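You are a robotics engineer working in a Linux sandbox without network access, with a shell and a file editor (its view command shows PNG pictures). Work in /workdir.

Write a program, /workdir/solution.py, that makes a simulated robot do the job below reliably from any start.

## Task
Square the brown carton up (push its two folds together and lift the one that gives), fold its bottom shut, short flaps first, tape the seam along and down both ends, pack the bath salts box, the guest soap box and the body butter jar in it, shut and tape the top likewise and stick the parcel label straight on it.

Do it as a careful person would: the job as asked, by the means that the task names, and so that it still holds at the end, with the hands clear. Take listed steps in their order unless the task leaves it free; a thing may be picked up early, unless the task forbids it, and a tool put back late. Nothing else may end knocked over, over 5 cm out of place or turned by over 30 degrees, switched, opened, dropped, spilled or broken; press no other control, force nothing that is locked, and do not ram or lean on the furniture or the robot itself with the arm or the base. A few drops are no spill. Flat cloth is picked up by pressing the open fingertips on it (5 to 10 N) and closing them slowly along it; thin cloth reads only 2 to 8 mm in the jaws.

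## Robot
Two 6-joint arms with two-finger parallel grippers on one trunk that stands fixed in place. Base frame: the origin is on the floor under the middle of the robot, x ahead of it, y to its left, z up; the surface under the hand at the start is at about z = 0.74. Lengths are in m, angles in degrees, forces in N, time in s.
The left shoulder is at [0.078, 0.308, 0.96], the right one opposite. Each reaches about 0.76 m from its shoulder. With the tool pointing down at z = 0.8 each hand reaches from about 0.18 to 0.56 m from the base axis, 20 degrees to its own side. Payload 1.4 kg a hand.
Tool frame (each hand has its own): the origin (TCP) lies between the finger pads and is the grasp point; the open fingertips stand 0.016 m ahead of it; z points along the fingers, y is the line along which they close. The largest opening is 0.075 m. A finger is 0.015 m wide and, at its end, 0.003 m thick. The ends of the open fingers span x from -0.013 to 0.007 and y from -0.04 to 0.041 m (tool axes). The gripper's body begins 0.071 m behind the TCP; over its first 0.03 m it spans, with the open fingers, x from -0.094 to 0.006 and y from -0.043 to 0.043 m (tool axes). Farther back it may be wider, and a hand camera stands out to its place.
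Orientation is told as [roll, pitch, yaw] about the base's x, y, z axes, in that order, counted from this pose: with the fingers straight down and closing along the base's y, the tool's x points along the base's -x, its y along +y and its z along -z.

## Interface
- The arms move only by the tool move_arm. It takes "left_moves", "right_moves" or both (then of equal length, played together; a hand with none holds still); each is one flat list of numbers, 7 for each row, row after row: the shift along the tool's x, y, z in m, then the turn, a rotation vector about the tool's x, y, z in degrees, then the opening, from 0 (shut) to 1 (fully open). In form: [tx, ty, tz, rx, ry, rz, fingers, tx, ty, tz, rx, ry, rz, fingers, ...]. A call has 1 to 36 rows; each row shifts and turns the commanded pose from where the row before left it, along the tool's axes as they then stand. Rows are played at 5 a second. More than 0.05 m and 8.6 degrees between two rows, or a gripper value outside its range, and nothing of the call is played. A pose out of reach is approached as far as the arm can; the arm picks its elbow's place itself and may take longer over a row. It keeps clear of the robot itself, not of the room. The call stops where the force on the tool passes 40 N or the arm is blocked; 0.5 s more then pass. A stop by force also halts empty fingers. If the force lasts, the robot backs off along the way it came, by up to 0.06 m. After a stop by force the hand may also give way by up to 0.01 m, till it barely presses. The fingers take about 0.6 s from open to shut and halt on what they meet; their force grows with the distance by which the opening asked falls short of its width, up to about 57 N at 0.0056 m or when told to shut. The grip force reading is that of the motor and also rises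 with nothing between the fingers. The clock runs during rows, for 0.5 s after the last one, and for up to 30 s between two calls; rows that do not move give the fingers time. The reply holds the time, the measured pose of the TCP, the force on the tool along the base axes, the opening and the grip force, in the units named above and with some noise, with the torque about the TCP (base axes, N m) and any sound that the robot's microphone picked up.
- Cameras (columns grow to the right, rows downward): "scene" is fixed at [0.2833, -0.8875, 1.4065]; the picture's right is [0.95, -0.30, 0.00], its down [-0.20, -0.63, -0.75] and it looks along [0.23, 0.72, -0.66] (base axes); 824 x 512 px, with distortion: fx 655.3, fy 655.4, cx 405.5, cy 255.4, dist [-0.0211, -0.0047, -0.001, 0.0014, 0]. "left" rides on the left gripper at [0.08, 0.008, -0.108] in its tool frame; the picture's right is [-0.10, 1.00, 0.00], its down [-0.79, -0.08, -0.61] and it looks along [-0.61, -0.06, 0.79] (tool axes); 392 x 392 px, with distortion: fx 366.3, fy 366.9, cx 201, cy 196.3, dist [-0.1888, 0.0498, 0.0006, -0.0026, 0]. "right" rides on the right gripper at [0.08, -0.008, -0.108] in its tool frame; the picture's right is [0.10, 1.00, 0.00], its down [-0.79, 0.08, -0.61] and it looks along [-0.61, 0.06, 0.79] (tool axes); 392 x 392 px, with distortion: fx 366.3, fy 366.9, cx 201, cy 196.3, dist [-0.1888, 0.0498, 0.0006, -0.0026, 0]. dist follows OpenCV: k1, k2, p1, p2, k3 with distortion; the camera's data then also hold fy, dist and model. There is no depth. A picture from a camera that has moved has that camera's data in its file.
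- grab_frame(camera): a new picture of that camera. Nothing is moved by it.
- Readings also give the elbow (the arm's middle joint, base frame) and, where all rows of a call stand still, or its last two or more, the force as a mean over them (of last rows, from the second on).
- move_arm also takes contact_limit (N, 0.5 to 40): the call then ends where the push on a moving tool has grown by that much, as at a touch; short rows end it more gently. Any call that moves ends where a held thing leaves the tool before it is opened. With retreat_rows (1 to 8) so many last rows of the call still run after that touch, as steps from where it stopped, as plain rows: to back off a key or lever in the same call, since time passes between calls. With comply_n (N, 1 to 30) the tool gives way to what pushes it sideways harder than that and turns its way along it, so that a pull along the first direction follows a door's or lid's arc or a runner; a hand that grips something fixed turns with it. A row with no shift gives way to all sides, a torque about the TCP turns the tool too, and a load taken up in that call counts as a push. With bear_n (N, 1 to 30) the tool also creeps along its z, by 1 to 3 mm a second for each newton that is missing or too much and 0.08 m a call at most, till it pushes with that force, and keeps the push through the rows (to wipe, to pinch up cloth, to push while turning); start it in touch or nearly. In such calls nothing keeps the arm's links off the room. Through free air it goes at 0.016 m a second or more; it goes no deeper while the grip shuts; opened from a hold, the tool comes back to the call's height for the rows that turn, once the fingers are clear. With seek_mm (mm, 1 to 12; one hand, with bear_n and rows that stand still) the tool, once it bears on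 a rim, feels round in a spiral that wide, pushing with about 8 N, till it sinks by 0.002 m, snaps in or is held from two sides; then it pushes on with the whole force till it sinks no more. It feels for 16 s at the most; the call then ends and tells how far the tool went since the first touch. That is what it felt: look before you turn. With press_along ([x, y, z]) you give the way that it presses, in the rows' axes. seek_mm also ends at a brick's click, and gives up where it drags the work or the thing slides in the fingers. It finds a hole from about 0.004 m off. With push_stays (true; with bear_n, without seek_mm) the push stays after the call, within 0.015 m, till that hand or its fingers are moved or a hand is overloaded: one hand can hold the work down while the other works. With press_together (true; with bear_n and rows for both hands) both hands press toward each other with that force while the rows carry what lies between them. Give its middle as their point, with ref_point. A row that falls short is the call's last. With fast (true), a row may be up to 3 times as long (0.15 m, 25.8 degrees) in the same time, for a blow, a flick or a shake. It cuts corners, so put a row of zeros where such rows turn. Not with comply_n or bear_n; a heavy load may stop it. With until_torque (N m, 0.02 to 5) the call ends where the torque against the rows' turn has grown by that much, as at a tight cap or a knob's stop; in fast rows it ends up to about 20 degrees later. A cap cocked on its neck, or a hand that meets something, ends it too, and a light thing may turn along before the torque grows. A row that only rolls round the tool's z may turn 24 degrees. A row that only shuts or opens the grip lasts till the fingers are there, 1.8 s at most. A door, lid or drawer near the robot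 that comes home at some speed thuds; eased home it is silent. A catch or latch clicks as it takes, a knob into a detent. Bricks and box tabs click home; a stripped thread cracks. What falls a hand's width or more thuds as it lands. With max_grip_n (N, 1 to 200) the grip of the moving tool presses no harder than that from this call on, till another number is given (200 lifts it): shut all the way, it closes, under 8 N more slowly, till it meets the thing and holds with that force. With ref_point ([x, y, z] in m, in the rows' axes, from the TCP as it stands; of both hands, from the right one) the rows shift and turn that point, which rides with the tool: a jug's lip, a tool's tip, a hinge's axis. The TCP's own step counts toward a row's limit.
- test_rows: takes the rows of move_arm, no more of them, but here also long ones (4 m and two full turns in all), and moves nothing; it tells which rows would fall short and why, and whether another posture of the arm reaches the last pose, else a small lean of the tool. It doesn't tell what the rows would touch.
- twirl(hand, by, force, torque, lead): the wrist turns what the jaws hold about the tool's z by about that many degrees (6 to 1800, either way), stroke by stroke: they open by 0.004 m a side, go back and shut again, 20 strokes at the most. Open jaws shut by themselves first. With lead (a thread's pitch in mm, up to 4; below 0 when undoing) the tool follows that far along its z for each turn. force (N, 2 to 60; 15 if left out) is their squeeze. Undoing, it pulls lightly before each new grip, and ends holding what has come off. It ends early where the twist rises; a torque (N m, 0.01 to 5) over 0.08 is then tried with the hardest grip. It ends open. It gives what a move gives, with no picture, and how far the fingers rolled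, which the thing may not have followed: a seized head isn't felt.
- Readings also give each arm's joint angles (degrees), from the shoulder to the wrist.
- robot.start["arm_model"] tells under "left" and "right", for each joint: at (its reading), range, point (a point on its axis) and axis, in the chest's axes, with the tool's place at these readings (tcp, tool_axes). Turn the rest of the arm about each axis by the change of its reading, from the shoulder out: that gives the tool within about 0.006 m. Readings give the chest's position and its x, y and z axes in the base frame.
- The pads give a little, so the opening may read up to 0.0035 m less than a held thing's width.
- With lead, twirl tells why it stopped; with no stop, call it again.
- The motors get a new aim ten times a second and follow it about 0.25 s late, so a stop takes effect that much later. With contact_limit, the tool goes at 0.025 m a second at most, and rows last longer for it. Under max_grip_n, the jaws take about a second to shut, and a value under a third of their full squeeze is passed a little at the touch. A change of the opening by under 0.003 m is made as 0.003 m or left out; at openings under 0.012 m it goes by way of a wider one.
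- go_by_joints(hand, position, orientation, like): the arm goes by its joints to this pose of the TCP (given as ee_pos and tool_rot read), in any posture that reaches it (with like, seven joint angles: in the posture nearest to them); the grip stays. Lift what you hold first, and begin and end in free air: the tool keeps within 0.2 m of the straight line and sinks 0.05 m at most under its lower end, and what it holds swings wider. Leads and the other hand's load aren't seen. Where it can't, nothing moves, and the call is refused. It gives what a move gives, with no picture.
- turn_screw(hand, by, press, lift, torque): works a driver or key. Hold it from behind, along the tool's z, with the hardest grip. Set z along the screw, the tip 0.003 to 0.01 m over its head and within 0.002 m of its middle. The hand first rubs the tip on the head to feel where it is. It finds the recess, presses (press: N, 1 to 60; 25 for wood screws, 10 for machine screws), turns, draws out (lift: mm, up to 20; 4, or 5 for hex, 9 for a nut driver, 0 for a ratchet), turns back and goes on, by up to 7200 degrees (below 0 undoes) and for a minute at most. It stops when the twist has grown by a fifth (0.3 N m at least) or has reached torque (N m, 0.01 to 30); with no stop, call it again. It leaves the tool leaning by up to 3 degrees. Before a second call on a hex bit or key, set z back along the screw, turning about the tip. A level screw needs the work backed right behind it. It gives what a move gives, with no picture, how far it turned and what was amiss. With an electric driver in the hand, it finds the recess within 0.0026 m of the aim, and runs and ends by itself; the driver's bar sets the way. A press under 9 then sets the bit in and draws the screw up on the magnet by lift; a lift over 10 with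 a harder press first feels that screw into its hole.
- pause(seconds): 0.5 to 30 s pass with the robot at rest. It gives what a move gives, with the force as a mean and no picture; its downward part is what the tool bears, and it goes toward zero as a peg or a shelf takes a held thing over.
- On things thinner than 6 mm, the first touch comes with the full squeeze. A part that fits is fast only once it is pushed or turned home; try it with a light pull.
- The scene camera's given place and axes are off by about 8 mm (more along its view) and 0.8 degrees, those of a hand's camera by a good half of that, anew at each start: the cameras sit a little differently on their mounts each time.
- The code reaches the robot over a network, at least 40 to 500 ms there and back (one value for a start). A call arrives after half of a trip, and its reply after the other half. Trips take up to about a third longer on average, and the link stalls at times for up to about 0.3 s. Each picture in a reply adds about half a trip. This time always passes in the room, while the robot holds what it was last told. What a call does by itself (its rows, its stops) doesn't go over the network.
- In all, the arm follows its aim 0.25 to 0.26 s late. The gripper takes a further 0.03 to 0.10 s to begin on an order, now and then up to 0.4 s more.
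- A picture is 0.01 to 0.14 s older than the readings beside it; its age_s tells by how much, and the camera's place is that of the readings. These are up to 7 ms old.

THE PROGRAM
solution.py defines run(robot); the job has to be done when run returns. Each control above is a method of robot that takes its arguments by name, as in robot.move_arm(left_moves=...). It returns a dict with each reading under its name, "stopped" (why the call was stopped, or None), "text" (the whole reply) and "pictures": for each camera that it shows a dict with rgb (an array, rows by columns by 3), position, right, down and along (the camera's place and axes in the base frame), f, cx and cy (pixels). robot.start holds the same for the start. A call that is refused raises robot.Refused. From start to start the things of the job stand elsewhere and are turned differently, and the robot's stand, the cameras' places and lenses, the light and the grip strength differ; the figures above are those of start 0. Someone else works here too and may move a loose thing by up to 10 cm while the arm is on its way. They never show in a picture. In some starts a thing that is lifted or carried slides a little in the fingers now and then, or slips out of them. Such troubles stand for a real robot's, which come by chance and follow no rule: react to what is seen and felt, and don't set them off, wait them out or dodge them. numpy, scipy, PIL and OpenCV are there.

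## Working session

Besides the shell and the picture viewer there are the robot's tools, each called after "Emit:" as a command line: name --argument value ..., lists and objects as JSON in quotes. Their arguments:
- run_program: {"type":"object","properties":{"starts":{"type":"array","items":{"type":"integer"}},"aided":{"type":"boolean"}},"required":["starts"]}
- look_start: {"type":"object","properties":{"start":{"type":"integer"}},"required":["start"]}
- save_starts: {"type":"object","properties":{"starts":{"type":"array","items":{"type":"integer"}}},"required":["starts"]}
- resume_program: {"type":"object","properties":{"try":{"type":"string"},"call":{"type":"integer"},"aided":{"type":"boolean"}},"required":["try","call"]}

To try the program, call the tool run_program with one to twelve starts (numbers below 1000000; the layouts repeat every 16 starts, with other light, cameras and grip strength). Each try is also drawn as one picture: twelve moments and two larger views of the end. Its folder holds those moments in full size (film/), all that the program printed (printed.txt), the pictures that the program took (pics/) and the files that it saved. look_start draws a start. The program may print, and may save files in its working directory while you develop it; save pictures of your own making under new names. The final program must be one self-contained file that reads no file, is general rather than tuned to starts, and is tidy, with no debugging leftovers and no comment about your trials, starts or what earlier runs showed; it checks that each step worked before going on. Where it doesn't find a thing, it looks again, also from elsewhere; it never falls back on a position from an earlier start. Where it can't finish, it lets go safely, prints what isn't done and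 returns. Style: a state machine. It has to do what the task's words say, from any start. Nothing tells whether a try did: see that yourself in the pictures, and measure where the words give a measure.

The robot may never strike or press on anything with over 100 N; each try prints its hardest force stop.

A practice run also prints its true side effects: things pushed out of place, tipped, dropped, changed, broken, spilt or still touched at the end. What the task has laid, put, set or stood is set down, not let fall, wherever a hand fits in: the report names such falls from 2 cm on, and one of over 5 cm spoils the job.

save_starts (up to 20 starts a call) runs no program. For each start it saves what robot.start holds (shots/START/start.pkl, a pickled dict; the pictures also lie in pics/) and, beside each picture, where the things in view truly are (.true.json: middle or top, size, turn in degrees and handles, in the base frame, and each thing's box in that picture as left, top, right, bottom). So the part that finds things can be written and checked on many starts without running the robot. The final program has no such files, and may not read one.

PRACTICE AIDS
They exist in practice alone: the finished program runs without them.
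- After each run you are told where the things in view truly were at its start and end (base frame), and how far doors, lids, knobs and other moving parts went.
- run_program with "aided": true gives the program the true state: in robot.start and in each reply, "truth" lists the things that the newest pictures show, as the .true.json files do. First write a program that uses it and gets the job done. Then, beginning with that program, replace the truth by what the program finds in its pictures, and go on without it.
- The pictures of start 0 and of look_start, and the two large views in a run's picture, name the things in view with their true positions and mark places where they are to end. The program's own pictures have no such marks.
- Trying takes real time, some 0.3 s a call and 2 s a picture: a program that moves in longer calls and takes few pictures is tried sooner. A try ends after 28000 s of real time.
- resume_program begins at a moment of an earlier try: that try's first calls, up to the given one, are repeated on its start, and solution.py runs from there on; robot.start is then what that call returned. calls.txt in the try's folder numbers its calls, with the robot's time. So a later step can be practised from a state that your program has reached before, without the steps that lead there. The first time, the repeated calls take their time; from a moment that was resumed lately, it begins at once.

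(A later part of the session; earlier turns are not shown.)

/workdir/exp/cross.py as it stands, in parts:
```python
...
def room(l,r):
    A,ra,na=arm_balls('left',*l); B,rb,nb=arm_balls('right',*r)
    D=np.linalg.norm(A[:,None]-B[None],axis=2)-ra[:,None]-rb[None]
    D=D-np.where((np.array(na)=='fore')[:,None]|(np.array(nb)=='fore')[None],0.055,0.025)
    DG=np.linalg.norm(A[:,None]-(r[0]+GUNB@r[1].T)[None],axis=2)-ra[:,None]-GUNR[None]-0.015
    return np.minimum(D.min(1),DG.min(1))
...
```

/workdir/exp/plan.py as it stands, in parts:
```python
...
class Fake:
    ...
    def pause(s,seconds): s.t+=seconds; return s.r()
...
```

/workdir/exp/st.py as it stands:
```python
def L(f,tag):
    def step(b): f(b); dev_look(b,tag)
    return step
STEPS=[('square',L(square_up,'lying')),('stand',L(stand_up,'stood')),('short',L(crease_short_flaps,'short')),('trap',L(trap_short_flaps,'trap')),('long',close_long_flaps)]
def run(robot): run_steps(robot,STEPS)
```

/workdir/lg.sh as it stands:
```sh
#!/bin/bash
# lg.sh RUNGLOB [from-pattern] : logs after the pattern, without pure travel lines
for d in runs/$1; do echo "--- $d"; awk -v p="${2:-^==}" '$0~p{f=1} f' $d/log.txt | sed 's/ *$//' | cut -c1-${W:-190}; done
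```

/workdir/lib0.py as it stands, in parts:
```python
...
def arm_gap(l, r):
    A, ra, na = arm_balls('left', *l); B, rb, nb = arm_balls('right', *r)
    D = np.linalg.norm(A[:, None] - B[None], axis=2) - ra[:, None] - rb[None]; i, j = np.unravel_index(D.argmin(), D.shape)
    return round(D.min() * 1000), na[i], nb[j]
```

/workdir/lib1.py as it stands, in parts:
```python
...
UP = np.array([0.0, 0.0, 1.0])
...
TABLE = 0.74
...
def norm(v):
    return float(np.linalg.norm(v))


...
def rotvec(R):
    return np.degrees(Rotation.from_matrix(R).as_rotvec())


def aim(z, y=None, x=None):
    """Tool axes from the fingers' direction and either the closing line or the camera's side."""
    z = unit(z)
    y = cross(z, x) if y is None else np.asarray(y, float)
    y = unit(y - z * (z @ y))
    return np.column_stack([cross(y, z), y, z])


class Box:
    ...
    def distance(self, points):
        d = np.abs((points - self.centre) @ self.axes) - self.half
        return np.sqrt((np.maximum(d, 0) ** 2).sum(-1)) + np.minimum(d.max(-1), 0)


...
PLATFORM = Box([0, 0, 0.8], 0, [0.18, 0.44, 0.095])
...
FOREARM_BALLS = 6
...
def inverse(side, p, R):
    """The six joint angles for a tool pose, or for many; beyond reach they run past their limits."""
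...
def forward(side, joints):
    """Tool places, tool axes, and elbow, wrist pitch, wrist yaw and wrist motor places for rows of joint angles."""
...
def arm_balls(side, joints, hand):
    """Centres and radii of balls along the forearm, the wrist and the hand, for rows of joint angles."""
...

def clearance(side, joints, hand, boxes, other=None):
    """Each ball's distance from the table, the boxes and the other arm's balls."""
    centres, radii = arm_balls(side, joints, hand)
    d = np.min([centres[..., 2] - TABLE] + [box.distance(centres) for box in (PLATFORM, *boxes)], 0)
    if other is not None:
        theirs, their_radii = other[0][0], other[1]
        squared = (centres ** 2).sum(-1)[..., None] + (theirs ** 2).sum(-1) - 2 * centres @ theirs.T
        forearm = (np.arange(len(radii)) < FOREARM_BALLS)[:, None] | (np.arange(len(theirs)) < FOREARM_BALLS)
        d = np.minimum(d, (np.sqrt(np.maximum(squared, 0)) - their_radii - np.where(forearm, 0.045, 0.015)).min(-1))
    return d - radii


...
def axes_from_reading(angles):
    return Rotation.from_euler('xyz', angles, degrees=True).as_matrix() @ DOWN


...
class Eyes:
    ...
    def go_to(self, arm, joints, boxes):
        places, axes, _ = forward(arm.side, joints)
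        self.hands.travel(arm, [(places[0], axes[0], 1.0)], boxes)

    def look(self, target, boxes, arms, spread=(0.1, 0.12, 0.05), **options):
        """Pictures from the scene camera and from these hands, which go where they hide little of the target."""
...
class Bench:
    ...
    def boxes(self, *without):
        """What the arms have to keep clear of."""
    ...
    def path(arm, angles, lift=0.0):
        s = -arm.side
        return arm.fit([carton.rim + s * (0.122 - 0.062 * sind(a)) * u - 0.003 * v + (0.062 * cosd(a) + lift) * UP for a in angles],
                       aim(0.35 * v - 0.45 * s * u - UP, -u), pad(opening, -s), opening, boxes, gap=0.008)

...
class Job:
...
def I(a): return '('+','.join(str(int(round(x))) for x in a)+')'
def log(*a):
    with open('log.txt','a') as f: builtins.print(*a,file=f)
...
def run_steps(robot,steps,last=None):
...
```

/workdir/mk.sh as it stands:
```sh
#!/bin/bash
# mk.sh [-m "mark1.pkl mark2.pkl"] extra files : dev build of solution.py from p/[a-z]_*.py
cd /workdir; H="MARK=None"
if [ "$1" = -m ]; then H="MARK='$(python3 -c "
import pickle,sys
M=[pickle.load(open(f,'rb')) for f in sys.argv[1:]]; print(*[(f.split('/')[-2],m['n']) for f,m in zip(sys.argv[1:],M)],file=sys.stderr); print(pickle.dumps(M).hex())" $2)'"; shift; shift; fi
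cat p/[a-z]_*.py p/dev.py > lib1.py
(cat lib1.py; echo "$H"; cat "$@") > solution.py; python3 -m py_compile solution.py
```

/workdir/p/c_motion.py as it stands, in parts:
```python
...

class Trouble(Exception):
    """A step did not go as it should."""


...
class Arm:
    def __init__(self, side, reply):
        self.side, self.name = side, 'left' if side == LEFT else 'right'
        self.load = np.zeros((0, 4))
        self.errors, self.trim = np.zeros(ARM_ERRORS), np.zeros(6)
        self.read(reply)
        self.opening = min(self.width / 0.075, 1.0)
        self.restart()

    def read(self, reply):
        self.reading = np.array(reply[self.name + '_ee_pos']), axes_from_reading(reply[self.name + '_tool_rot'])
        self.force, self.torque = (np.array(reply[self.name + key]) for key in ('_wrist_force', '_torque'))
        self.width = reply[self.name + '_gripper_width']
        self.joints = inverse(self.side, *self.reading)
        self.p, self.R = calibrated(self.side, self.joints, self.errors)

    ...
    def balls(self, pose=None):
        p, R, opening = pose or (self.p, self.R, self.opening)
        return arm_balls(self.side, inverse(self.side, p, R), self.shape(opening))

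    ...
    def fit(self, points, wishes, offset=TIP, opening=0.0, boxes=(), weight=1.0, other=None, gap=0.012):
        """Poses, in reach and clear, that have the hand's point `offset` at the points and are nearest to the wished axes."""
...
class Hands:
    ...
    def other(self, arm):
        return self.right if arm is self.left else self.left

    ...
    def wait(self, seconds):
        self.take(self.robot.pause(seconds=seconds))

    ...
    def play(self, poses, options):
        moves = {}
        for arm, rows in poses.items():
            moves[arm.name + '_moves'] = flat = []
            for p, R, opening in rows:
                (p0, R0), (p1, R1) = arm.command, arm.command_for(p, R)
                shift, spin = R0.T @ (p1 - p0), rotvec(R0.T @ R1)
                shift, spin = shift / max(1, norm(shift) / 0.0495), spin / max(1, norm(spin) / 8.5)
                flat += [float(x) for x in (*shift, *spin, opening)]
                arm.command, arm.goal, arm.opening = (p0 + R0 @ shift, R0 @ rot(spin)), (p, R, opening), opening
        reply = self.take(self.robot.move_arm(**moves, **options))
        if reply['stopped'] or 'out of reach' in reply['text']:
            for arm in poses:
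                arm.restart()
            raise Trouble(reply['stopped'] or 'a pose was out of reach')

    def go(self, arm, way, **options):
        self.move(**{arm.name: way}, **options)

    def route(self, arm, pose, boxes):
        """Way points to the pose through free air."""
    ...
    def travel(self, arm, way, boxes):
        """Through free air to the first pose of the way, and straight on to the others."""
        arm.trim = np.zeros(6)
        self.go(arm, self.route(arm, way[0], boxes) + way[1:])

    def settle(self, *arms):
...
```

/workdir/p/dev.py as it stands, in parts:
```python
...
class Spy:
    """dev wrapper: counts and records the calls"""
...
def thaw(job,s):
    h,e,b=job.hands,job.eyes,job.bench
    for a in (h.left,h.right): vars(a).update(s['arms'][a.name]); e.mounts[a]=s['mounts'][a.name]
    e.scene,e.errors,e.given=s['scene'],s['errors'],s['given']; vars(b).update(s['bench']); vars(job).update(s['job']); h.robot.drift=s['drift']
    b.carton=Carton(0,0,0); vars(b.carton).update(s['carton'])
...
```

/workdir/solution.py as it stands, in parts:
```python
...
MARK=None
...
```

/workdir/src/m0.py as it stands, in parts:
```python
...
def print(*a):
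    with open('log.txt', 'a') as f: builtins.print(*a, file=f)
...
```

```bash
cd /workdir && cat exp/sq.py; ls runs | tr '\n' ' '; for r in 011_start8 034_start5 015_start8; do echo == $r; head -40 runs/$r/log.txt | cut -c1-200; done
```

```text
def square(b):
    c=b.truth['brown carton']; u=hv(c['yaw']); v=np.cross(Z,u); O=np.array(c['centre'])-0.12*u-0.02*v; O[2]=0.74
    RL=aim(-Z+0.55*u+0.45*v,-u)
    RR=aim(-Z-0.15*u+0.35*v,x=-u)
    F=O+0.41*u; H=O+0.24*u-0.015*u
    pl=O-0.010*u
    off=(0.006,0,0.016)
    b.go(L=(tcp(pl+0.12*Z,RL),RL,0),R=(tcp(F+0.015*u+0.12*Z,RR,off),RR,0),quiet=True)
    b.go(L=(tcp(pl+0.02*Z,RL),),R=(tcp(F+0.015*u+0.02*Z,RR,off),),quiet=True)
    b.go(L=(tcp(pl-0.012*Z,RL),),R=(tcp(F+0.015*u+0.001*Z,RR,off),),step=0.006,quiet=True)
    b.go(R=(tcp(F-0.03*u+0.001*Z,RR,off),),step=0.006,quiet=True)
    b.go(L=(tcp(pl-0.012*Z+0.018*u,RL),),R=(tcp(F-0.10*u+0.035*Z-0.012*v,RR,off),),step=0.006)
    b.go(L=(tcp(pl-0.005*Z,RL),),R=(tcp(F-0.06*u+0.05*Z,RR,off),),step=0.01)
    b.look()
    ways=[]
    for a in (30,45,60,72):
        R=aim(-Z-(0.15-a/200)*u+(0.35+a/300)*v,x=-u)
        ways.append((tcp(H-0.015*u+0.17*(cosd(a)*u+sind(a)*Z)-(0.005+a*0.0002)*Z,R,off),R))
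    b.go(R=ways,step=0.01); b.look()
    R=aim(-Z+0.25*u+0.6*v,x=-u)
    def arc(a,dz=0.024,du=0.012): return (tcp(H-du*u+0.17*(cosd(a)*u+sind(a)*Z)-dz*Z,R,off),R)
    RL=aim(-Z+0.75*u+0.45*v,-u)
    b.go(L=(tcp(O-0.003*u,RL),RL),R=arc(82),step=0.01)
    b.go(R=arc(94),step=0.01); b.look()
    b.go(L=[(b.L.cp-0.03*u+0.04*Z,),(b.L.cp-0.2*u+0.2*Z-0.05*v,)],quiet=True)
    b.go(R=[arc(110),arc(125)],step=0.01); b.look()
    p0=b.R.cp.copy()
    def at(a,du):
        p=p0+du*u; p[2]=p0[2]+0.17*(sind(a)-sind(125)); return (p,)
    b.go(R=[at(140,0.02),at(150,0.04),at(158,0.05)],step=0.008); b.look()
    b.go(R=[at(a,0.05+0.17*(cosd(a)-cosd(158))) for a in (145,130,115,100)],step=0.015,quiet=True)
    b.go(R=(b.R.cp+0.04*Z+0.02*u,),quiet=True); b.look()
    b.mark('square')
002_start5 003_start5 004_start5 005_start0 006_start8 007_start8 008_start8 009_start8 010_start8 011_start8 012_start8 013_start8 014_start8 015_start8 016_start8 017_start8 018_start8 019_start8 020_start8 021_start5 022_start5 023_start5 024_start5 025_start15 026_start5 027_start15 028_start8 029_start8 030_start8 031_start8 032_start8 033_start5 034_start5 035_start5 036_start5 037_start5 038_start5 039_start5 040_start5 041_start5 042_start5 043_start5 044_start5 045_start5 046_start5 047_start5 048_start5 049_start5 050_start5 051_start5 052_start5 053_start5 054_start5 055_start5 056_start5 057_start5 058_start5 059_start5 060_start5 061_start5 062_start5 063_start5 064_start5 065_start5 066_start5 067_start5 068_start5 069_start21 069_start3 069_start40 069_start5 069_start8 070_start13 070_start3 070_start5 070_start6 071_start13 071_start6 071_start9 072_start13 072_start5 072_start6 == 011_start8
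  !! near left {'body-jarb': -1}
  !! near right {'body-handle': -3, 'fin-handle': 1}
  !! near right {'fin-handle': 1, 'body-handle': -3}
  !! near left {'body-jarb': 0}
#5 t13.3 L p(472,-52,751) e(11,16,10) eR(3,-1,2) f(-8,22,28) w0 R p(478,-452,786) e(22,-66,-3) eR(-16,-3,-5) f(1,-25,1) w0  
  !! near left {'body-jarb': -1}
#6 t15.1 L p(474,-49,753) e(13,1,5) eR(0,-3,2) f(6,0,4) w0 R p(481,-455,801) e(13,-30,-3) eR(-8,-1,-3) f(-3,-5,2) w0  
   carton (496,-171,743) -89.0 0 bw=163 lw=17 rw=17
#8 t16.9 R p(472,-446,826) e(5,-15,-2) eR(-4,-1,-1) f(3,-9,-1) w0  
   carton (494,-172,742) -90.0 0 bw=153 lw=27 rw=17
#10 t19.2 R p(475,-421,862) e(10,-18,1) eR(-4,-2,-2) f(4,-10,1) w0  
   carton (495,-172,742) -89.0 0 bw=138 lw=42 rw=42
#12 t21.4 R p(478,-383,892) e(14,-17,8) eR(-4,-3,-2) f(2,-8,5) w0  
   carton (496,-172,742) -89.0 0 bw=121 lw=59 rw=59
#14 t23.4 R p(479,-346,909) e(16,-13,12) eR(-3,-4,-2) f(0,-5,8) w0  
   carton (498,-173,742) -88.0 0 bw=106 lw=74 rw=74
  !! near left {'body-jarb': -1}
#16 t24.8 L p(474,-49,753) e(13,1,5) eR(0,-3,2) f(4,2,2) w0  
MARK open 16
== 034_start5
   carton (518,-149,742) -100.0 0 btf=-1 bw=103 fbf=1 lbf=1 ltf=1 lw=77 rw=77
p0 14
#23 t42.0 R p(365,-177,974) e(1,2,-4) eR(1,1,0) f(0,0,3) w60  
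#24 t43.7 R p(349,-160,913) e(-2,-3,-2) eR(-1,1,-1) f(-2,1,2) w60  
#26 t45.2 R p(399,-170,912) e(-1,-3,-3) eR(0,0,-1) f(-2,-1,3) w60  
#28 t46.7 R p(400,-169,916) e(0,-3,1) eR(0,0,-1) f(-1,0,0) w3  
57.6
   carton (518,-145,743) -101.0 1 bbf=-9 btf=-1 bw=105 fbf=1 lbf=1 ltf=1 lw=75 rw=75
MARK pinched 29
#30 t48.3 R p(401,-202,999) e(8,1,6) eR(0,-4,-1) f(1,-1,-3) w3  
   carton (439,-137,798) -97.0 26 bbf=-8 btf=-1 bw=112 fbf=1 ftf=3 lbf=1 ltf=1 lw=68 rw=68
     15 25 [-0.13 -0.28  0.05] (501,-210,942)
#32 t49.6 R p(401,-232,1036) e(7,0,5) eR(0,-3,-1) f(-3,-2,-2) w3  
   carton (370,-161,838) -95.0 46 bbf=-4 btf=-1 bw=111 fbf=1 ftf=3 lbf=1 ltf=1 lw=69 rw=69
     30 25 [-0.01 -0.22 -0.06] (480,-233,951)
#34 t50.9 R p(408,-256,1051) e(5,-1,1) eR(0,-2,-1) f(-5,-1,-6) w3  
   carton (311,-202,867) -92.0 63 bbf=-3 btf=-1 bw=106 fbf=1 ftf=3 lbf=1 ltf=1 lw=74 rw=74
     45 25 [-0.04 -0.1  -0.08] (458,-254,943)
#36 t52.0 R p(417,-271,1050) e(5,-1,0) eR(0,-1,-1) f(-6,-1,-5) w3  
   carton (281,-222,889) -89.0 76 bbf=-3 btf=-1 bw=106 fbf=1 ftf=3 lbf=1 ltf=1 lw=74 rw=74
     58 24 [-0.04 -0.09 -0.07] (444,-267,931)
#38 t53.3 R p(451,-269,1037) e(-2,1,-1) eR(0,0,0) f(-7,-1,-5) w3  
   carton (316,-221,877) -89.0 76 bbf=-3 btf=-1 bw=106 fbf=1 ftf=3 lbf=1 ltf=1 lw=74 rw=74
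     68 13 [-0.07  0.   -0.07] (479,-264,918)
#40 t54.5 R p(490,-268,1018) e(-3,2,0) eR(0,0,-1) f(-8,-1,-5) w3  
   carton (345,-221,875) -89.0 82 bbf=3 btf=-1 bw=106 fbf=1 ftf=3 lbf=1 ltf=1 lw=74 rw=74
     78 3 [-0.11  0.07 -0.08] (512,-263,898)
#42 t56.0 R p(534,-269,994) e(-1,1,7) eR(0,-1,-1) f(-9,1,9) w3  
   carton (381,-220,877) -89.0 91 bbf=13 btf=10 bw=106 fbf=1 ftf=3 lbf=1 ltf=1 lw=74 rbf=-1 rw=74
     90 -9 [ 0.31  0.26 -0.08] (549,-264,875)
MARK stood 43
#44 t57.2 R p(537,-269,987) e(2,1,0) eR(0,0,-1) f(-10,0,-4) w38  
#45 t58.4 R p(500,-270,1032) e(-5,1,-5) eR(0,2,0) f(5,0,3) w38  
   carton (367,-220,876) -89.0 90 bbf=1 bw=106 fbf=1 ftf=3 lbf=1 ltf=1 lw=74 rbf=-1 rw=74
MARK free 46
== 015_start8
#27 t37.8 R p(462,-210,840) e(2,-4,0) eR(-1,0,-1) f(0,-1,4) w0  
   carton (486,-144,743) -96.0 1 btf=-1 bw=56 fbf=1 lbf=2 ltf=4 lw=124 rw=124
#29 t39.9 R p(467,-225,820) e(6,0,4) eR(1,-1,-1) f(-1,1,7) w0  
   carton (487,-145,742) -97.0 1 bbf=1 btf=-1 bw=55 fbf=1 lbf=2 ltf=5 lw=125 rw=125
#31 t41.7 R p(470,-235,800) e(8,1,6) eR(1,-2,-2) f(-1,1,7) w0  
   carton (488,-152,745) -98.0 3 bbf=2 btf=-2 bw=45 fbf=3 ltf=6 lw=135 rbf=-1 rw=135
   lw(508,28,807) bw(497,-32,870) rw(476,-212,808)
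#33 t45.3 R p(468,-365,896) e(4,-2,-2) eR(0,-1,-1) f(-2,0,-3) w0  
   carton (483,-153,742) -98.0 0 bbf=2 btf=-1 bw=99 fbf=1 ltf=6 lw=81 rbf=-1 rw=81
#35 t46.9 R p(471,-386,937) e(7,-2,-1) eR(0,-1,-1) f(1,1,-2) w0  
   carton (483,-153,742) -98.0 0 bbf=2 btf=-1 bw=99 fbf=1 ltf=1 lw=81 rbf=-1 rw=81
   carton (483,-153,742) -98.0 0 bbf=2 btf=-1 bw=99 fbf=1 ltf=1 lw=81 rbf=-1 rw=81
MARK square 38
#39 t57.9 L p(508,56,977) e(-2,3,-5) eR(0,2,1) f(-6,1,1) w60 R p(455,-358,978) e(4,-1,-4) eR(-1,0,-1) f(-4,6,-1) w60  
   carton (483,-153,742) -98.0 0 bbf=2 btf=-1 bw=99 fbf=1 ltf=1 lw=81 rbf=-1 rw=81
  !! near left {'fin-jarb': 1}
#41 t60.4 L p(505,33,823) e(-2,-1,-8) eR(0,3,0) f(-2,2,6) w60 R p(454,-336,826) e(1,1,-5) eR(0,2,-1) f(-2,0,4) w60  
   carton (483,-153,742) -98.0 0 bbf=2 btf=-1 bw=99 fbf=1 ltf=1 lw=81 rbf=-1 rw=81
  !! near left {'fin-jarb': -5}
#43 t62.7 L p(502,-15,836) e(2,1,5) eR(0,-1,0) f(-3,4,5) w60 R p(461,-288,829) e(1,-1,-2) eR(0,0,0) f(0,-3,3) w60  
   carton (488,-148,742) -98.0 0 bbf=2 btf=-1 bw=90 fbf=1 ltf=1 lw=90 rbf=-1 rw=90
  !! near left {'fin-jarb': -5}
#45 t64.7 L p(514,-15,836) e(16,17,6) eR(0,-1,6) f(-2,14,6) w60 R p(473,-281,829) e(11,-10,-2) eR(0,0,-4) f(-2,-12,4) w60  
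   carton (502,-146,742) -99.0 0 bbf=2 btf=-1 bw=90 fbf=1 lbf=3 ltf=1 lw=90 rbf=-1 rw=90
   lw(521,-25,829) bw(502,-145,915) rw(484,-266,829)
MARK held 46
#47 t66.8 L p(510,-14,891) e(18,18,-3) eR(2,-2,6) f(0,8,-4) w60 R p(469,-281,889) e(12,-10,-6) eR(-2,-1,-3) f(-1,-6,-4) w60  
   carton (486,-144,782) -99.0 14 bbf=2 btf=-1 bw=81 fbf=1 lbf=3 ltf=1 lw=99 rbf=-1 rw=99
#49 t68.8 L p(498,-28,924) e(11,2,4) eR(0,-3,1) f(1,1,-3) w60 R p(459,-272,920) e(7,-2,-1) eR(0,-2,0) f(1,-2,-4) w60  
   carton (521,-162,793) -102.0 25 bbf=1 btf=-1 bw=62 fbf=1 ftf=1 lbf=2 ltf=1 lw=118 rw=118
#51 t70.6 L p(491,-28,932) e(10,2,4) eR(0,-3,1) f(-6,3,-1) w60 R p(453,-271,930) e(6,-1,0) eR(0,-3,0) f(-6,2,1) w60  
   carton (518,-164,791) -100.0 24 bbf=1 btf=-1 bw=62 fbf=1 ftf=1 lbf=2 ltf=1 lw=118 rbf=2 rw=118
#53 t72.6 L p(480,-24,914) e(5,5,-1) eR(1,-2,1) f(-9,6,-2) w60 R p(449,-268,923) e(7,1,7) eR(2,-3,-1) f(-4,1,4) w60  
   carton (515,-163,790) -98.0 23 bbf=1 btf=-1 bw=61 fbf=1 ftf=1 lbf=2 ltf=1 lw=119 rbf=1 rw=119
   lw(529,-44,924) bw(513,-147,963) rw(499,-266,829)
#55 t74.8 L p(481,-18,882) e(6,11,0) eR(2,0,1) f(1,9,4) w60 R p(447,-269,892) e(5,0,9) eR(3,-1,-2) f(-1,-5,1) w60  
   carton (517,-160,776) -98.0 17 btf=-1 bw=67 fbf=1 ftf=1 lbf=4 ltf=1 lw=113 rbf=2 rw=113
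#57 t77.2 L p(484,12,879) e(3,1,-3) eR(0,0,1) f(9,-3,-1) w60 R p(440,-309,884) e(4,0,1) eR(0,-1,-1) f(-4,5,1) w60  
   carton (511,-178,742) -96.0 0 btf=-1 bw=88 fbf=1 ftf=1 lbf=1 ltf=1 lw=92 rbf=2 rw=92
   lw(524,-54,829) bw(511,-173,915) rw(498,-296,829)
```

```bash
cd /workdir && ./mk.sh exp/st.py && cat > exp/k1.py <<'E'
import sys,glob,pickle; sys.path.insert(0,'/workdir')
from lib1 import *
def load(f):
    out=[]
    with open(f,'rb') as h:
        while True:
            try: out.append(pickle.load(h))
            except EOFError: return out
def jac(side,q):
    p,R,_=forward(side,np.vstack([q,q+1e-3*np.eye(6)]))
    return np.column_stack([np.concatenate([p[i+1]-p[0],np.radians(rotvec(R[i+1]@R[0].T))]) for i in range(6)])/math.radians(1e-3)
D=[];T=[]
for f in glob.glob('runs/07[12]*/obs.pkl'):
    for r in load(f):
        if 'cmd' not in r or r['call'] not in('move_arm','pause') or r.get('stopped'): continue
        for n,s in(('left',1),('right',-1)):
            if n+'_ee_pos' not in r: continue
            q=inverse(s,np.array(r[n+'_ee_pos']),axes_from_reading(r[n+'_tool_rot'])); qc=inverse(s,*r['cmd'][n][0])
            D.append(np.radians(qc-q)); T.append(-jac(s,q).T@np.concatenate([r[n+'_wrist_force'],r[n+'_torque']]))
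D=np.array(D);T=np.array(T); print(len(D))
for i in range(6): print(i,np.polyfit(D[:,i],T[:,i],1).round(2),np.corrcoef(D[:,i],T[:,i])[0,1].round(2),np.degrees(D[:,i].std()).round(2),T[:,i].std().round(2), np.degrees(D[:,i].mean()).round(2))
for r in load('runs/072_start6/obs.pkl')[-6:-1]:
  if 'left_ee_pos' in r:
    for n,s in(('left',1),('right',-1)):
        q=inverse(s,np.array(r[n+'_ee_pos']),axes_from_reading(r[n+'_tool_rot'])); qc=inverse(s,*r['cmd'][n][0]); print(r['n'],n,(qc-q).round(1),(-jac(s,q).T@np.concatenate([r[n+'_wrist_force'],r[n+'_torque']])).round(2))
E
python3 exp/k1.py; head -c 600 runs/054_start5/calls.txt; ls runs/054_start5 | head -30
```

```text
688
0 [-27.6   -0.09] -0.09 0.13 0.73 0.01
1 [13.3  -0.02] 0.13 0.37 0.64 0.04
2 [17.5 -0.2] 0.2 0.63 0.96 0.01
3 [-5.35 -0.18] -0.11 0.85 0.72 -0.28
4 [6.19 0.02] 0.31 0.69 0.24 -0.22
5 [3.63 0.  ] 0.26 0.73 0.18 0.2
82 left [-0.2  0.5 -0.3 -1.2 -0.1 -0.8] [-0.09  0.71 -0.23 -0.29  0.2  -0.03]
82 right [ 0.1 -0.2  0.3 -0.4 -0.5  0.3] [ 0.05  0.1  -0.01 -0.   -0.07  0.03]
83 left [-0.1  0.4 -0.3 -0.6  0.  -0.6] [-0.48  0.54 -0.55 -0.47  0.3  -0.04]
83 right [ 0.2  0.2  0.1 -1.8  0.5 -0.4] [ 0.36  0.95  0.69  0.04  0.19 -0.1 ]
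84 left [-0.1  0.3 -0.2 -0.8  0.1 -0.9] [-0.42 -0.24 -1.88 -1.18  0.36 -0.02]
84 right [ 0.4  0.1  0.1 -0.4  0.7 -0.1] [ 0.35  0.5   0.36  0.    0.02 -0.06]
85 left [ 0.1  1.2 -0.  -1.9  1.6  1.3] [ 1.66  8.64  0.78 -0.18 -0.19  0.22]
85 right [ 0.5  0.2  0.1 -0.9  1.1  1. ] [ 0.35  1.33  0.48 -0.17  0.18  0.04]
86 left [-2.4  3.1 -4.4  1.4 -8.5 -5.8] [ 0.01  2.78  1.78  0.73  0.13 -0.03]
86 right [ 3.4 -9.6  1.8 12.6 -4.6  3.6] [-0.38 -0.01 -1.   -0.64  0.27 -0.01]
1 3.8 s move_arm
2 5.3 s move_arm
3 7.1 s move_arm
4 9.3 s move_arm
5 12.6 s move_arm
6 14.2 s move_arm
7 14.2 s grab_frame
8 18.3 s move_arm
9 18.3 s grab_frame
10 19.5 s move_arm
11 20.9 s move_arm
12 20.9 s grab_frame
13 23.3 s move_arm
14 25.9 s move_arm
15 26.0 s grab_frame
16 29.0 s move_arm
17 29.0 s grab_frame
18 32.0 s move_arm
19 33.0 s move_arm
20 33.1 s grab_frame
21 33.2 s grab_frame
22 34.2 s move_arm
23 42.0 s move_arm
24 43.7 s move_arm
25 43.8 s grab_frame
26 45.2 s move_arm
27 45.3 s grab_frame
28 46.7 s move_arm
29 46.7 s grab_frame
30 48.3 s move_arm
31 48.4 s grab_frame
32calls.txt
film
film.png
lag.txt
log.txt
mark_100.pkl
mark_101.pkl
mark_102.pkl
mark_103.pkl
mark_104.pkl
mark_105.pkl
mark_106.pkl
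mark_107.pkl
mark_108.pkl
mark_109.pkl
mark_110.pkl
mark_85.pkl
mark_86.pkl
mark_87.pkl
mark_88.pkl
mark_89.pkl
mark_90.pkl
mark_91.pkl
mark_92.pkl
mark_93.pkl
mark_94.pkl
mark_95.pkl
mark_96.pkl
mark_97.pkl
mark_98.pkl
```

```bash
cd /workdir && ls runs/011_start8 runs/015_start8 | grep -v mark_; cat runs/072_start6/lag.txt | head -8; sed -n 1,60p src/base0.py | cut -c1-220
```

```text
runs/011_start8:
calls.txt
film
film.png
log.txt
pics
printed.txt
solution.py

runs/015_start8:
calls.txt
film
film.png
log.txt
pics
printed.txt
solution.py
import math
import time

import cv2
import numpy as np
from scipy.optimize import least_squares
from scipy.spatial.transform import Rotation

DOWN = np.diag([-1.0, 1.0, -1.0])
def rot(v): return Rotation.from_rotvec(np.radians(v)).as_matrix()
def rotvec(R): return np.degrees(Rotation.from_matrix(R).as_rotvec())
def rpy(r, p, y): return Rotation.from_euler('xyz', [r, p, y], degrees=True).as_matrix() @ DOWN
def to_rpy(R): return Rotation.from_matrix(R @ DOWN).as_euler('xyz', degrees=True)cat: runs/072_start6/lag.txt: No such file or directory
```

```bash
cd /workdir && cat > exp/k2.py <<'E'
def probe(b):
    h=b.hands; r=h.right; P=np.array([0.40,-0.54,TABLE])
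    c=b.carton; P=c.place+0.10*c.u-0.0*UP; P[2]=TABLE+.008
    for z,x in (((0,0,-1),(1,0,0)),((.8,0,-1),(1,0,0)),((0,.7,-1),(0,1,0)),((.3,-.6,-1),(0,-1,0)),((.9,.3,-1),(0,1,0))):
        W=aim(z,x=x); way=r.fit([P+d*UP for d in (.05,.01)],W,boxes=b.boxes('carton'))
        h.travel(r,way,b.boxes())
        for d in (-.004,-.011,-.018,-.011,-.004,.01):
            try: h.go(r,(way[1][0]+(d-.01)*UP,),step=.004); h.wait(1)
            except Trouble as e: log(e); break
        h.go(r,way[0])
def run(robot): run_steps(robot,[('probe',probe)])
E
./mk.sh -m "runs/072_start5/mark_survey.pkl" exp/k2.py
```

```text
('072_start5', 81)
```

Emit:
resume_program --try "072_start5" --call 81 --aided true

```text
start 5: the program crashed; ended at 118 s after 0 calls; force stops 0; side effects: none; picture: runs/073_start5/film.png
truly, at the start (base frame, m): brown carton middle [0.511, -0.173, 0.742], turned -94.0 degrees; bath salts box middle [0.54, 0.1, 0.763], turned -90.0 degrees; brown carton inside top [0.466, -0.17, 0.828], turned -94.0 degrees; guest soap box middle [0.445, 0.142, 0.759], turned -90.0 degrees; body butter jar middle [0.445, 0.045, 0.764], turned -90.0 degrees; parcel label middle [0.684, 0.07, 0.815], turned -90.0 degrees; brown carton left bottom flap middle [0.424, -0.132, 0.749], turned to 0.0 degrees (shut 90.0, open 0.0); brown carton front bottom flap middle [0.417, -0.166, 0.742], turned to 0.0 degrees (shut 90.0, open 0.0); brown carton back bottom flap middle [0.406, -0.336, 0.752], turned to 0.0 degrees (shut 90.0, open 0.0); brown carton left wall middle [0.513, -0.138, 0.749], turned to 2.0 degrees (shut 90.0, open 0.0); brown carton right bottom flap middle [0.408, -0.371, 0.745], turned to -0.0 degrees (shut 90.0, open 0.0);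 brown carton back wall middle [0.5, -0.342, 0.752], turned to 178.0 degrees (shut 90.0, open 0.0); brown carton right wall middle [0.497, -0.377, 0.745], turned to 2.0 degrees (shut 90.0, open 0.0); brown carton left top flap middle [0.603, -0.144, 0.749], turned to 0.0 degrees (shut 90.0, open 0.0); brown carton front top flap middle [0.605, -0.179, 0.742], turned to 0.0 degrees (shut 90.0, open 0.0); toiletries tray middle [0.49, 0.1, 0.745], turned -90.0 degrees
truly, at the end (base frame, m): brown carton middle [0.511, -0.173, 0.742], turned -94.0 degrees; bath salts box middle [0.54, 0.1, 0.763], turned -90.0 degrees; brown carton inside top [0.466, -0.17, 0.828], turned -94.0 degrees; guest soap box middle [0.445, 0.142, 0.759], turned -90.0 degrees; body butter jar middle [0.445, 0.045, 0.764], turned -90.0 degrees; parcel label middle [0.684, 0.07, 0.815], turned -90.0 degrees; brown carton front bottom flap middle [0.417, -0.166, 0.742], turned to 0.0 degrees (shut 90.0, open 0.0); brown carton left bottom flap middle [0.424, -0.132, 0.749], turned to 0.0 degrees (shut 90.0, open 0.0); brown carton left wall middle [0.513, -0.138, 0.749], turned to 2.0 degrees (shut 90.0, open 0.0); brown carton back bottom flap middle [0.406, -0.336, 0.752], turned to 0.0 degrees (shut 90.0, open 0.0); brown carton right bottom flap middle [0.408, -0.371, 0.745], turned to -0.0 degrees (shut 90.0, open 0.0); brown carton back wall middle [0.5, -0.342, 0.752], turned to 178.0 degrees (shut 90.0, open 0.0); brown carton left top flap middle [0.603, -0.144, 0.749], turned to 0.0 degrees (shut 90.0, open 0.0); brown carton right wall middle [0.497, -0.377, 0.745], turned to 2.0 degrees (shut 90.0, open 0.0); brown carton front top flap middle [0.605, -0.179, 0.742], turned to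 0.0 degrees (shut 90.0, open 0.0); blue tape gun middle [0.541, -0.57, 0.769], turned 0.0 degrees
truly, parts that move: brown carton left bottom flap turns from 90 (shut) to 0 (open) degrees: 0 at the start, 0 to 0 on the way, 0 at the end; brown carton front bottom flap turns from 90 (shut) to 0 (open) degrees: 0 at the start, 0 to 0 on the way, 0 at the end; brown carton back bottom flap turns from 90 (shut) to 0 (open) degrees: 0 at the start, 0 to 0 on the way, 0 at the end; brown carton left wall turns from 90 (shut) to 0 (open) degrees: 2 at the start, 2 to 2 on the way, 2 at the end; brown carton right bottom flap turns from 90 (shut) to 0 (open) degrees: -0 at the start, -0 to -0 on the way, -0 at the end; brown carton back wall turns from 90 (shut) to 0 (open) degrees: 178 at the start, 178 to 178 on the way, 178 at the end; brown carton right wall turns from 90 (shut) to 0 (open) degrees: 2 at the start, 2 to 2 on the way, 2 at the end; brown carton left top flap turns from 90 (shut) to 0 (open) degrees: 0 at the start, 0 to 0 on the way, 0 at the end
Traceback (most recent call last):
  File "solution.py", line 1286, in run
    def run(robot): run_steps(robot,[('probe',probe)])
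                    ~~~~~~~~~^^^^^^^^^^^^^^^^^^^^^^^^^
  File "solution.py", line 1268, in run_steps
    spy,job,name=start_job(robot); names=[n for n,_ in steps]
                 ~~~~~~~~~^^^^^^^
  File "solution.py", line 1262, in start_job
    spy=Spy(robot); job=Job(spy); spy.hands=job.hands; spy.drift=None
                        ~~~^^^^^
  File "solution.py", line 1181, in __init__
    self.eyes = Eyes(self.hands)
                ~~~~^^^^^^^^^^^^
  File "solution.py", line 773, in __init__
    self.scene = self.given = picture_pose(hands.robot.start['pictures']['scene'])
                                           ~~~~~~~~~~~~~~~~~~~~~~~~~~~~~^^^^^^^^^
KeyError: 'scene'
```

```bash
cd /workdir && python3 - <<'E'
s=open('p/dev.py').read()
s=s.replace("""    spy=Spy(robot); job=Job(spy); spy.hands=job.hands; spy.drift=None
    if MARK:
        M=min(pickle.loads(bytes.fromhex(MARK)),key=lambda m:abs(m['t']-robot.start['time'])+100*norm(m['state']['arms']['right']['reading'][0]-robot.start['right_ee_pos']))
        spy.truth.update({n:t for n,t in M['truth'].items() if n not in spy.truth}); thaw(job,M['state']); spy.n=M['n']; return spy,job,M['name']
""","""    spy=Spy(robot)
    if MARK: spy.start=dict(spy.pause(seconds=0.5),pictures={c:dict(position=[0,0,0],right=[1,0,0],down=[0,1,0],along=[0,0,1]) for c in('scene','left','right')})
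    job=Job(spy); spy.hands=job.hands; spy.drift=None
    if MARK:
        M=min(pickle.loads(bytes.fromhex(MARK)),key=lambda m:.01*abs(m['t']-spy.t)+100*sum(norm(m['state']['arms'][a]['reading'][0]-spy.start[a+'_ee_pos']) for a in('left','right')))
        spy.truth.update({n:t for n,t in M['truth'].items() if n not in spy.truth}); thaw(job,M['state']); spy.n+=M['n']; return spy,job,M['name']
""")
open('p/dev.py','w').write(s)
E
./mk.sh -m "runs/072_start5/mark_survey.pkl" exp/k2.py
```

```text
('072_start5', 81)
```

Emit:
resume_program --try "072_start5" --call 81 --aided true

```text
start 5: the program ran to its end; ended at 131 s after 4 calls; force stops 0; side effects: none; picture: runs/074_start5/film.png
truly, at the start (base frame, m): brown carton middle [0.511, -0.173, 0.742], turned -94.0 degrees; bath salts box middle [0.54, 0.1, 0.763], turned -90.0 degrees; brown carton inside top [0.466, -0.17, 0.828], turned -94.0 degrees; guest soap box middle [0.445, 0.142, 0.759], turned -90.0 degrees; body butter jar middle [0.445, 0.045, 0.764], turned -90.0 degrees; parcel label middle [0.684, 0.07, 0.815], turned -90.0 degrees; brown carton left bottom flap middle [0.424, -0.132, 0.749], turned to 0.0 degrees (shut 90.0, open 0.0); brown carton front bottom flap middle [0.417, -0.166, 0.742], turned to 0.0 degrees (shut 90.0, open 0.0); brown carton back bottom flap middle [0.406, -0.336, 0.752], turned to 0.0 degrees (shut 90.0, open 0.0); brown carton left wall middle [0.513, -0.138, 0.749], turned to 2.0 degrees (shut 90.0, open 0.0); brown carton right bottom flap middle [0.408, -0.371, 0.745], turned to -0.0 degrees (shut 90.0, open 0.0); brown carton back wall middle [0.5, -0.342, 0.752], turned to 178.0 degrees (shut 90.0, open 0.0); brown carton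 right wall middle [0.497, -0.377, 0.745], turned to 2.0 degrees (shut 90.0, open 0.0); brown carton left top flap middle [0.603, -0.144, 0.749], turned to 0.0 degrees (shut 90.0, open 0.0); brown carton front top flap middle [0.605, -0.179, 0.742], turned to 0.0 degrees (shut 90.0, open 0.0); toiletries tray middle [0.49, 0.1, 0.745], turned -90.0 degrees
truly, at the end (base frame, m): brown carton middle [0.511, -0.173, 0.742], turned -94.0 degrees; brown carton inside top [0.466, -0.17, 0.828], turned -94.0 degrees; body butter jar middle [0.445, 0.045, 0.764], turned -90.0 degrees; parcel label middle [0.684, 0.07, 0.815], turned -90.0 degrees; brown carton back wall middle [0.5, -0.342, 0.752], turned to 178.0 degrees (shut 90.0, open 0.0); brown carton right wall middle [0.497, -0.377, 0.745], turned to 2.0 degrees (shut 90.0, open 0.0); brown carton back top flap middle [0.593, -0.348, 0.752], turned to 0.0 degrees (shut 90.0, open 0.0); brown carton back bottom flap middle [0.406, -0.336, 0.752], turned to 0.0 degrees (shut 90.0, open 0.0); brown carton right top flap middle [0.587, -0.383, 0.745], turned to -0.0 degrees (shut 90.0, open 0.0); brown carton right bottom flap middle [0.408, -0.371, 0.745], turned to -0.0 degrees (shut 90.0, open 0.0); brown carton left wall middle [0.513, -0.138, 0.749], turned to 2.0 degrees (shut 90.0, open 0.0); brown carton front top flap middle [0.605, -0.179, 0.742], turned to 0.0 degrees (shut 90.0, open 0.0); brown carton front bottom flap middle [0.417, -0.166, 0.742], turned to 0.0 degrees (shut 90.0, open 0.0); brown carton left bottom flap middle [0.424, -0.132, 0.749], turned to 0.0 degrees (shut 90.0, open 0.0); brown carton left top flap middle [0.603, -0.144, 0.749], turned to 0.0 degrees (shut 90.0, open 0.0);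 blue tape gun middle [0.541, -0.57, 0.769], turned 0.0 degrees
truly, parts that move: brown carton left bottom flap turns from 90 (shut) to 0 (open) degrees: 0 at the start, 0 to 0 on the way, 0 at the end; brown carton front bottom flap turns from 90 (shut) to 0 (open) degrees: 0 at the start, 0 to 0 on the way, 0 at the end; brown carton back bottom flap turns from 90 (shut) to 0 (open) degrees: 0 at the start, 0 to 0 on the way, 0 at the end; brown carton left wall turns from 90 (shut) to 0 (open) degrees: 2 at the start, 2 to 2 on the way, 2 at the end; brown carton right bottom flap turns from 90 (shut) to 0 (open) degrees: -0 at the start, -0 to -0 on the way, -0 at the end; brown carton back wall turns from 90 (shut) to 0 (open) degrees: 178 at the start, 178 to 178 on the way, 178 at the end; brown carton right wall turns from 90 (shut) to 0 (open) degrees: 2 at the start, 2 to 2 on the way, 2 at the end; brown carton left top flap turns from 90 (shut) to 0 (open) degrees: 0 at the start, 0 to 0 on the way, 0 at the end
```

```bash
cd /workdir && ./lg.sh "074*"; tail -6 runs/074_start5/calls.txt
```

```text
--- runs/074_start5
== probe
#83 R(510,-354,811)e(3,1,3)f(-4,0,2)w0 lie(513,-163,-93,2)(0,0,0,0)
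#84 R(510,-275,800)e(1,-13,42)f(-3,-5,1)w0 lie(513,-163,-93,2)(0,0,0,0) right hand out of reach, approached as far as the arm can: row 15 (row 15: the arm would meet the other arm; short by 
TROUBLE probe a pose was out of reach
MARK trouble 84
80 118.3 s pause
81 118.4 s grab_frame
82 119.5 s pause
83 126.8 s move_arm
84 130.5 s move_arm
85 130.6 s grab_frame
```

```bash
cd /workdir && python3 - <<'E'
s=open('p/c_motion.py').read()
s=s.replace("""        self.load = np.zeros((0, 4))
""","""        self.load, self.idle = np.zeros((0, 4)), True
""")
s=s.replace("""            moves[arm.name + '_moves'] = flat = []
""","""            moves[arm.name + '_moves'] = flat = []
            arm.idle = False
""")
s=s.replace("""        \"\"\"Through free air to the first pose of the way, and straight on to the others.\"\"\"
        arm.trim = np.zeros(6)
        self.go(arm, self.route(arm, way[0], boxes) + way[1:])
""","""        \"\"\"Through free air to the first pose of the way, and straight on to the others; an idle arm makes room.\"\"\"
        other, arm.trim = self.other(arm), np.zeros(6)
        if other.idle and min(arm_gap(arm.balls(pose), other.balls()).min() for pose in way) < 0.04:
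            self.park(other, boxes)
        self.go(arm, self.route(arm, way[0], boxes) + way[1:])

    def park(self, arm, boxes):
        places, axes, _ = forward(arm.side, PARKED)
        if norm(places[0] - arm.p) > 0.04:
            arm.trim = np.zeros(6)
            self.go(arm, self.route(arm, (places[0], axes[0], arm.opening), boxes))
        arm.idle = True
""")
s=s.replace("""class Trouble(Exception):""","""PARKED = np.array([-15.0, 8, 85, 75, 90, 0])


class Trouble(Exception):""").replace("moving\n\nPARKED","moving\n\nPARKED")
open('p/c_motion.py','w').write(s)
s=open('p/b_kinematics.py').read()
s=s.replace('''def clearance(side, joints, hand, boxes, other=None):
    """Each ball's distance from the table, the boxes and the other arm's balls."""
    centres, radii = arm_balls(side, joints, hand)
    d = np.min([centres[..., 2] - TABLE] + [box.distance(centres) for box in (PLATFORM, *boxes)], 0)
    if other is not None:
        theirs, their_radii = other[0][0], other[1]
        squared = (centres ** 2).sum(-1)[..., None] + (theirs ** 2).sum(-1) - 2 * centres @ theirs.T
        forearm = (np.arange(len(radii)) < FOREARM_BALLS)[:, None] | (np.arange(len(theirs)) < FOREARM_BALLS)
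        d = np.minimum(d, (np.sqrt(np.maximum(squared, 0)) - their_radii - np.where(forearm, 0.045, 0.015)).min(-1))
    return d - radii
''','''def arm_gap(ours, other):
    """Each of our balls' distance from the other arm's, less the room that the robot keeps between its arms."""
    (centres, radii), theirs = ours, other[0][0]
    squared = (centres ** 2).sum(-1)[..., None] + (theirs ** 2).sum(-1) - 2 * centres @ theirs.T
    forearm = (np.arange(len(radii)) < FOREARM_BALLS)[:, None] | (np.arange(len(theirs)) < FOREARM_BALLS)
    return (np.sqrt(np.maximum(squared, 0)) - other[1] - np.where(forearm, 0.045, 0.015)).min(-1) - radii


def clearance(side, joints, hand, boxes, other=None):
    """Each ball's distance from the table, the boxes and the other arm's balls."""
    centres, radii = arm_balls(side, joints, hand)
    d = np.min([centres[..., 2] - TABLE] + [box.distance(centres) for box in (PLATFORM, *boxes)], 0) - radii
    return d if other is None else np.minimum(d, arm_gap((centres, radii), other))
''')
open('p/b_kinematics.py','w').write(s)
s=open('p/f_eyes.py').read()
s=s.replace("""        self.hands.travel(arm, [(places[0], axes[0], 1.0)], boxes)
""","""        self.hands.travel(arm, [(places[0], axes[0], 1.0)], boxes)
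        arm.idle = True
""")
open('p/f_eyes.py','w').write(s)
E
./mk.sh -m "runs/072_start5/mark_survey.pkl" exp/k2.py; python3 -c "
from lib1 import *
for s in(1,-1): print(forward(s,PARKED)[0],forward(s,PARKED)[1][0][:,2])"
```

```text
[[0.3608 0.3806 1.0243]] [ 0.2008  0.0538 -0.9781]
[[ 0.3608 -0.3806  1.0243]] [ 0.2008 -0.0538 -0.9781]('072_start5', 81)
```

Emit:
resume_program --try "072_start5" --call 81 --aided false

```text
start 5: the program ran to its end; ended at 237 s after 67 calls; force stops 1, the hardest at 45 N; side effects: none; picture: runs/075_start5/film.png
truly, at the start (base frame, m): brown carton middle [0.511, -0.173, 0.742], turned -94.0 degrees; bath salts box middle [0.54, 0.1, 0.763], turned -90.0 degrees; brown carton inside top [0.466, -0.17, 0.828], turned -94.0 degrees; guest soap box middle [0.445, 0.142, 0.759], turned -90.0 degrees; body butter jar middle [0.445, 0.045, 0.764], turned -90.0 degrees; parcel label middle [0.684, 0.07, 0.815], turned -90.0 degrees; brown carton left bottom flap middle [0.424, -0.132, 0.749], turned to 0.0 degrees (shut 90.0, open 0.0); brown carton front bottom flap middle [0.417, -0.166, 0.742], turned to 0.0 degrees (shut 90.0, open 0.0); brown carton back bottom flap middle [0.406, -0.336, 0.752], turned to 0.0 degrees (shut 90.0, open 0.0); brown carton left wall middle [0.513, -0.138, 0.749], turned to 2.0 degrees (shut 90.0, open 0.0); brown carton right bottom flap middle [0.408, -0.371, 0.745], turned to -0.0 degrees (shut 90.0, open 0.0); brown carton back wall middle [0.5, -0.342, 0.752], turned to 178.0 degrees (shut 90.0, open 0.0); brown carton right wall middle [0.497, -0.377, 0.745], turned to 2.0 degrees (shut 90.0, open 0.0); brown carton left top flap middle [0.603, -0.144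, 0.749], turned to 0.0 degrees (shut 90.0, open 0.0); brown carton front top flap middle [0.605, -0.179, 0.742], turned to 0.0 degrees (shut 90.0, open 0.0); toiletries tray middle [0.49, 0.1, 0.745], turned -90.0 degrees
truly, at the end (base frame, m): brown carton middle [0.548, -0.178, 0.742], turned -94.0 degrees; bath salts box middle [0.54, 0.1, 0.763], turned -90.0 degrees; brown carton inside top [0.503, -0.175, 0.828], turned -94.0 degrees; guest soap box middle [0.445, 0.142, 0.759], turned -90.0 degrees; body butter jar middle [0.445, 0.045, 0.764], turned -90.0 degrees; parcel label middle [0.684, 0.07, 0.815], turned -90.0 degrees; brown carton back bottom flap middle [0.443, -0.341, 0.752], turned to 0.0 degrees (shut 90.0, open 0.0); brown carton back wall middle [0.536, -0.347, 0.752], turned to 178.0 degrees (shut 90.0, open 0.0); brown carton right bottom flap middle [0.444, -0.376, 0.745], turned to 0.1 degrees (shut 90.0, open 0.0); brown carton front bottom flap middle [0.454, -0.171, 0.742], turned to 0.1 degrees (shut 90.0, open 0.0); brown carton right wall middle [0.534, -0.382, 0.745], turned to 2.0 degrees (shut 90.0, open 0.0); brown carton left bottom flap middle [0.46, -0.137, 0.748], turned to 0.2 degrees (shut 90.0, open 0.0); brown carton left wall middle [0.55, -0.143, 0.749], turned to 2.0 degrees (shut 90.0, open 0.0); brown carton back top flap middle [0.63, -0.353, 0.752], turned to 0.0 degrees (shut 90.0, open 0.0); brown carton right top flap middle [0.624, -0.388, 0.745], turned to 0.0 degrees (shut 90.0, open 0.0); brown carton front top flap middle [0.641, -0.184, 0.742], turned to 0.1 degrees (shut 90.0, open 0.0)
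truly, parts that move: brown carton left bottom flap turns from 90 (shut) to 0 (open) degrees: 0 at the start, 0 to 0.3 on the way, 0.2 at the end; brown carton front bottom flap turns from 90 (shut) to 0 (open) degrees: 0 at the start, 0 to 0.1 on the way, 0.1 at the end; brown carton back bottom flap turns from 90 (shut) to 0 (open) degrees: 0 at the start, 0 to 0 on the way, 0 at the end; brown carton left wall turns from 90 (shut) to 0 (open) degrees: 2 at the start, 2 to 2 on the way, 2 at the end; brown carton right bottom flap turns from 90 (shut) to 0 (open) degrees: -0 at the start, -0 to 0.1 on the way, 0.1 at the end; brown carton back wall turns from 90 (shut) to 0 (open) degrees: 178 at the start, 178 to 178 on the way, 178 at the end; brown carton right wall turns from 90 (shut) to 0 (open) degrees: 2 at the start, 2 to 2 on the way, 2 at the end; brown carton left top flap turns from 90 (shut) to 0 (open) degrees: 0 at the start, 0 to 0 on the way, 0 at the end
```

```bash
cd /workdir && cat > exp/k1.py <<'E'
import sys,glob,pickle; sys.path.insert(0,'/workdir')
from lib1 import *
def load(f):
    out=[]
    with open(f,'rb') as h:
        while True:
            try: out.append(pickle.load(h))
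            except EOFError: return out
def jac(side,q):
    p,R,_=forward(side,np.vstack([q,q+1e-3*np.eye(6)]))
    return np.column_stack([np.concatenate([p[i+1]-p[0],np.radians(rotvec(R[i+1]@R[0].T))]) for i in range(6)])/math.radians(1e-3)
if __name__=='__main__':
  for f in glob.glob(sys.argv[1]+'/obs.pkl'):
    for r in load(f):
        if 'cmd' not in r or r['call'] not in(sys.argv[2],) or r.get('stopped'): continue
        for n,s in(('right',-1),):
            q=inverse(s,np.array(r[n+'_ee_pos']),axes_from_reading(r[n+'_tool_rot'])); qc=inverse(s,*r['cmd'][n][0])
            if norm(r[n+'_wrist_force'])>9: print(r['n'],I(r[n+'_wrist_force']),(qc-q).round(1),(-jac(s,q).T@np.concatenate([r[n+'_wrist_force'],r[n+'_torque']])).round(1))
E
python3 exp/k1.py "runs/075*" pause
```

```text
87 (-6,5,14) [-0.2  0.9  0.9 -2.4 -1.3 -0.4] [-2.4  5.1  1.4 -1.2 -0.2 -0.2]
89 (-2,9,21) [-0.5  1.4  0.5 -2.8 -3.  -0.4] [-3.9  8.9  4.2 -0.5 -0.7 -0.1]
91 (-5,10,26) [-0.7  1.6  1.  -4.1 -4.1 -0.6] [-4.6 10.4  4.3 -1.2 -0.9 -0.3]
93 (0,9,18) [-0.6  0.9  1.2 -3.2 -4.1 -0.6] [-4.   7.9  4.2 -0.  -0.7 -0. ]
95 (1,6,11) [-0.3  0.7  0.6 -1.7 -3.1 -0.6] [-2.8  5.1  2.9  0.2 -0.4  0. ]
101 (-13,0,33) [-0.1  1.8  0.3 -3.5 -1.3  0.8] [-1.3 10.   1.4 -1.  -0.4  0. ]
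107 (-2,-6,18) [ 0.7 -0.3  0.8 -4.6  4.1  0.9] [ 2.7  7.3  2.9 -0.9  1.1  0.1]
109 (-6,-6,28) [ 0.6  0.4  0.9 -5.4  4.2  0.8] [ 3.  11.2  4.  -1.4  0.9  0.3]
111 (-7,-5,32) [ 0.7  0.4  1.4 -7.   4.2  1. ] [ 2.7 13.   4.6 -1.6  0.9  0.3]
113 (-4,-7,28) [ 0.7  0.2  1.2 -5.9  4.2  0.8] [ 3.2 11.7  4.8 -1.   0.9  0.1]
115 (-1,-7,19) [ 0.6 -0.3  0.9 -4.5  4.3  0.9] [ 3.2  8.3  3.8 -0.5  0.8  0. ]
122 (-7,5,16) [-0.5  0.2  0.1 -3.2 -4.6 -0.2] [-2.2  5.4  1.2 -1.2 -1.2 -0.1]
124 (-7,4,24) [-0.5  0.8 -0.  -3.6 -5.6 -0. ] [-2.1  8.7  2.6 -1.3 -1.5 -0.1]
126 (-8,3,31) [-0.4  1.2  0.1 -4.7 -5.6 -0.1] [-1.6 11.4  3.7 -1.4 -1.5 -0.1]
128 (-3,6,23) [-0.4  0.8  0.  -3.6 -5.6  0. ] [-2.8  9.4  4.  -0.4 -1.2  0. ]
130 (0,7,13) [-0.4 -0.   0.2 -2.8 -5.5  0. ] [-3.2  5.5  3.   0.1 -1.   0.1]
137 (-6,0,13) [ 0.2 -0.3  0.2  3.3  3.5 -0.5] [ 0.   4.2  0.7  0.9  1.1 -0.1]
139 (-6,0,15) [ 0.2 -0.3  0.4  4.9  4.4 -0.8] [-0.1  5.2  1.4  1.4  1.3 -0.2]
141 (-6,-2,17) [ 0.3 -0.2  0.4  6.3  5.2 -1.1] [ 0.7  6.2  2.1  1.9  1.2 -0.3]
```

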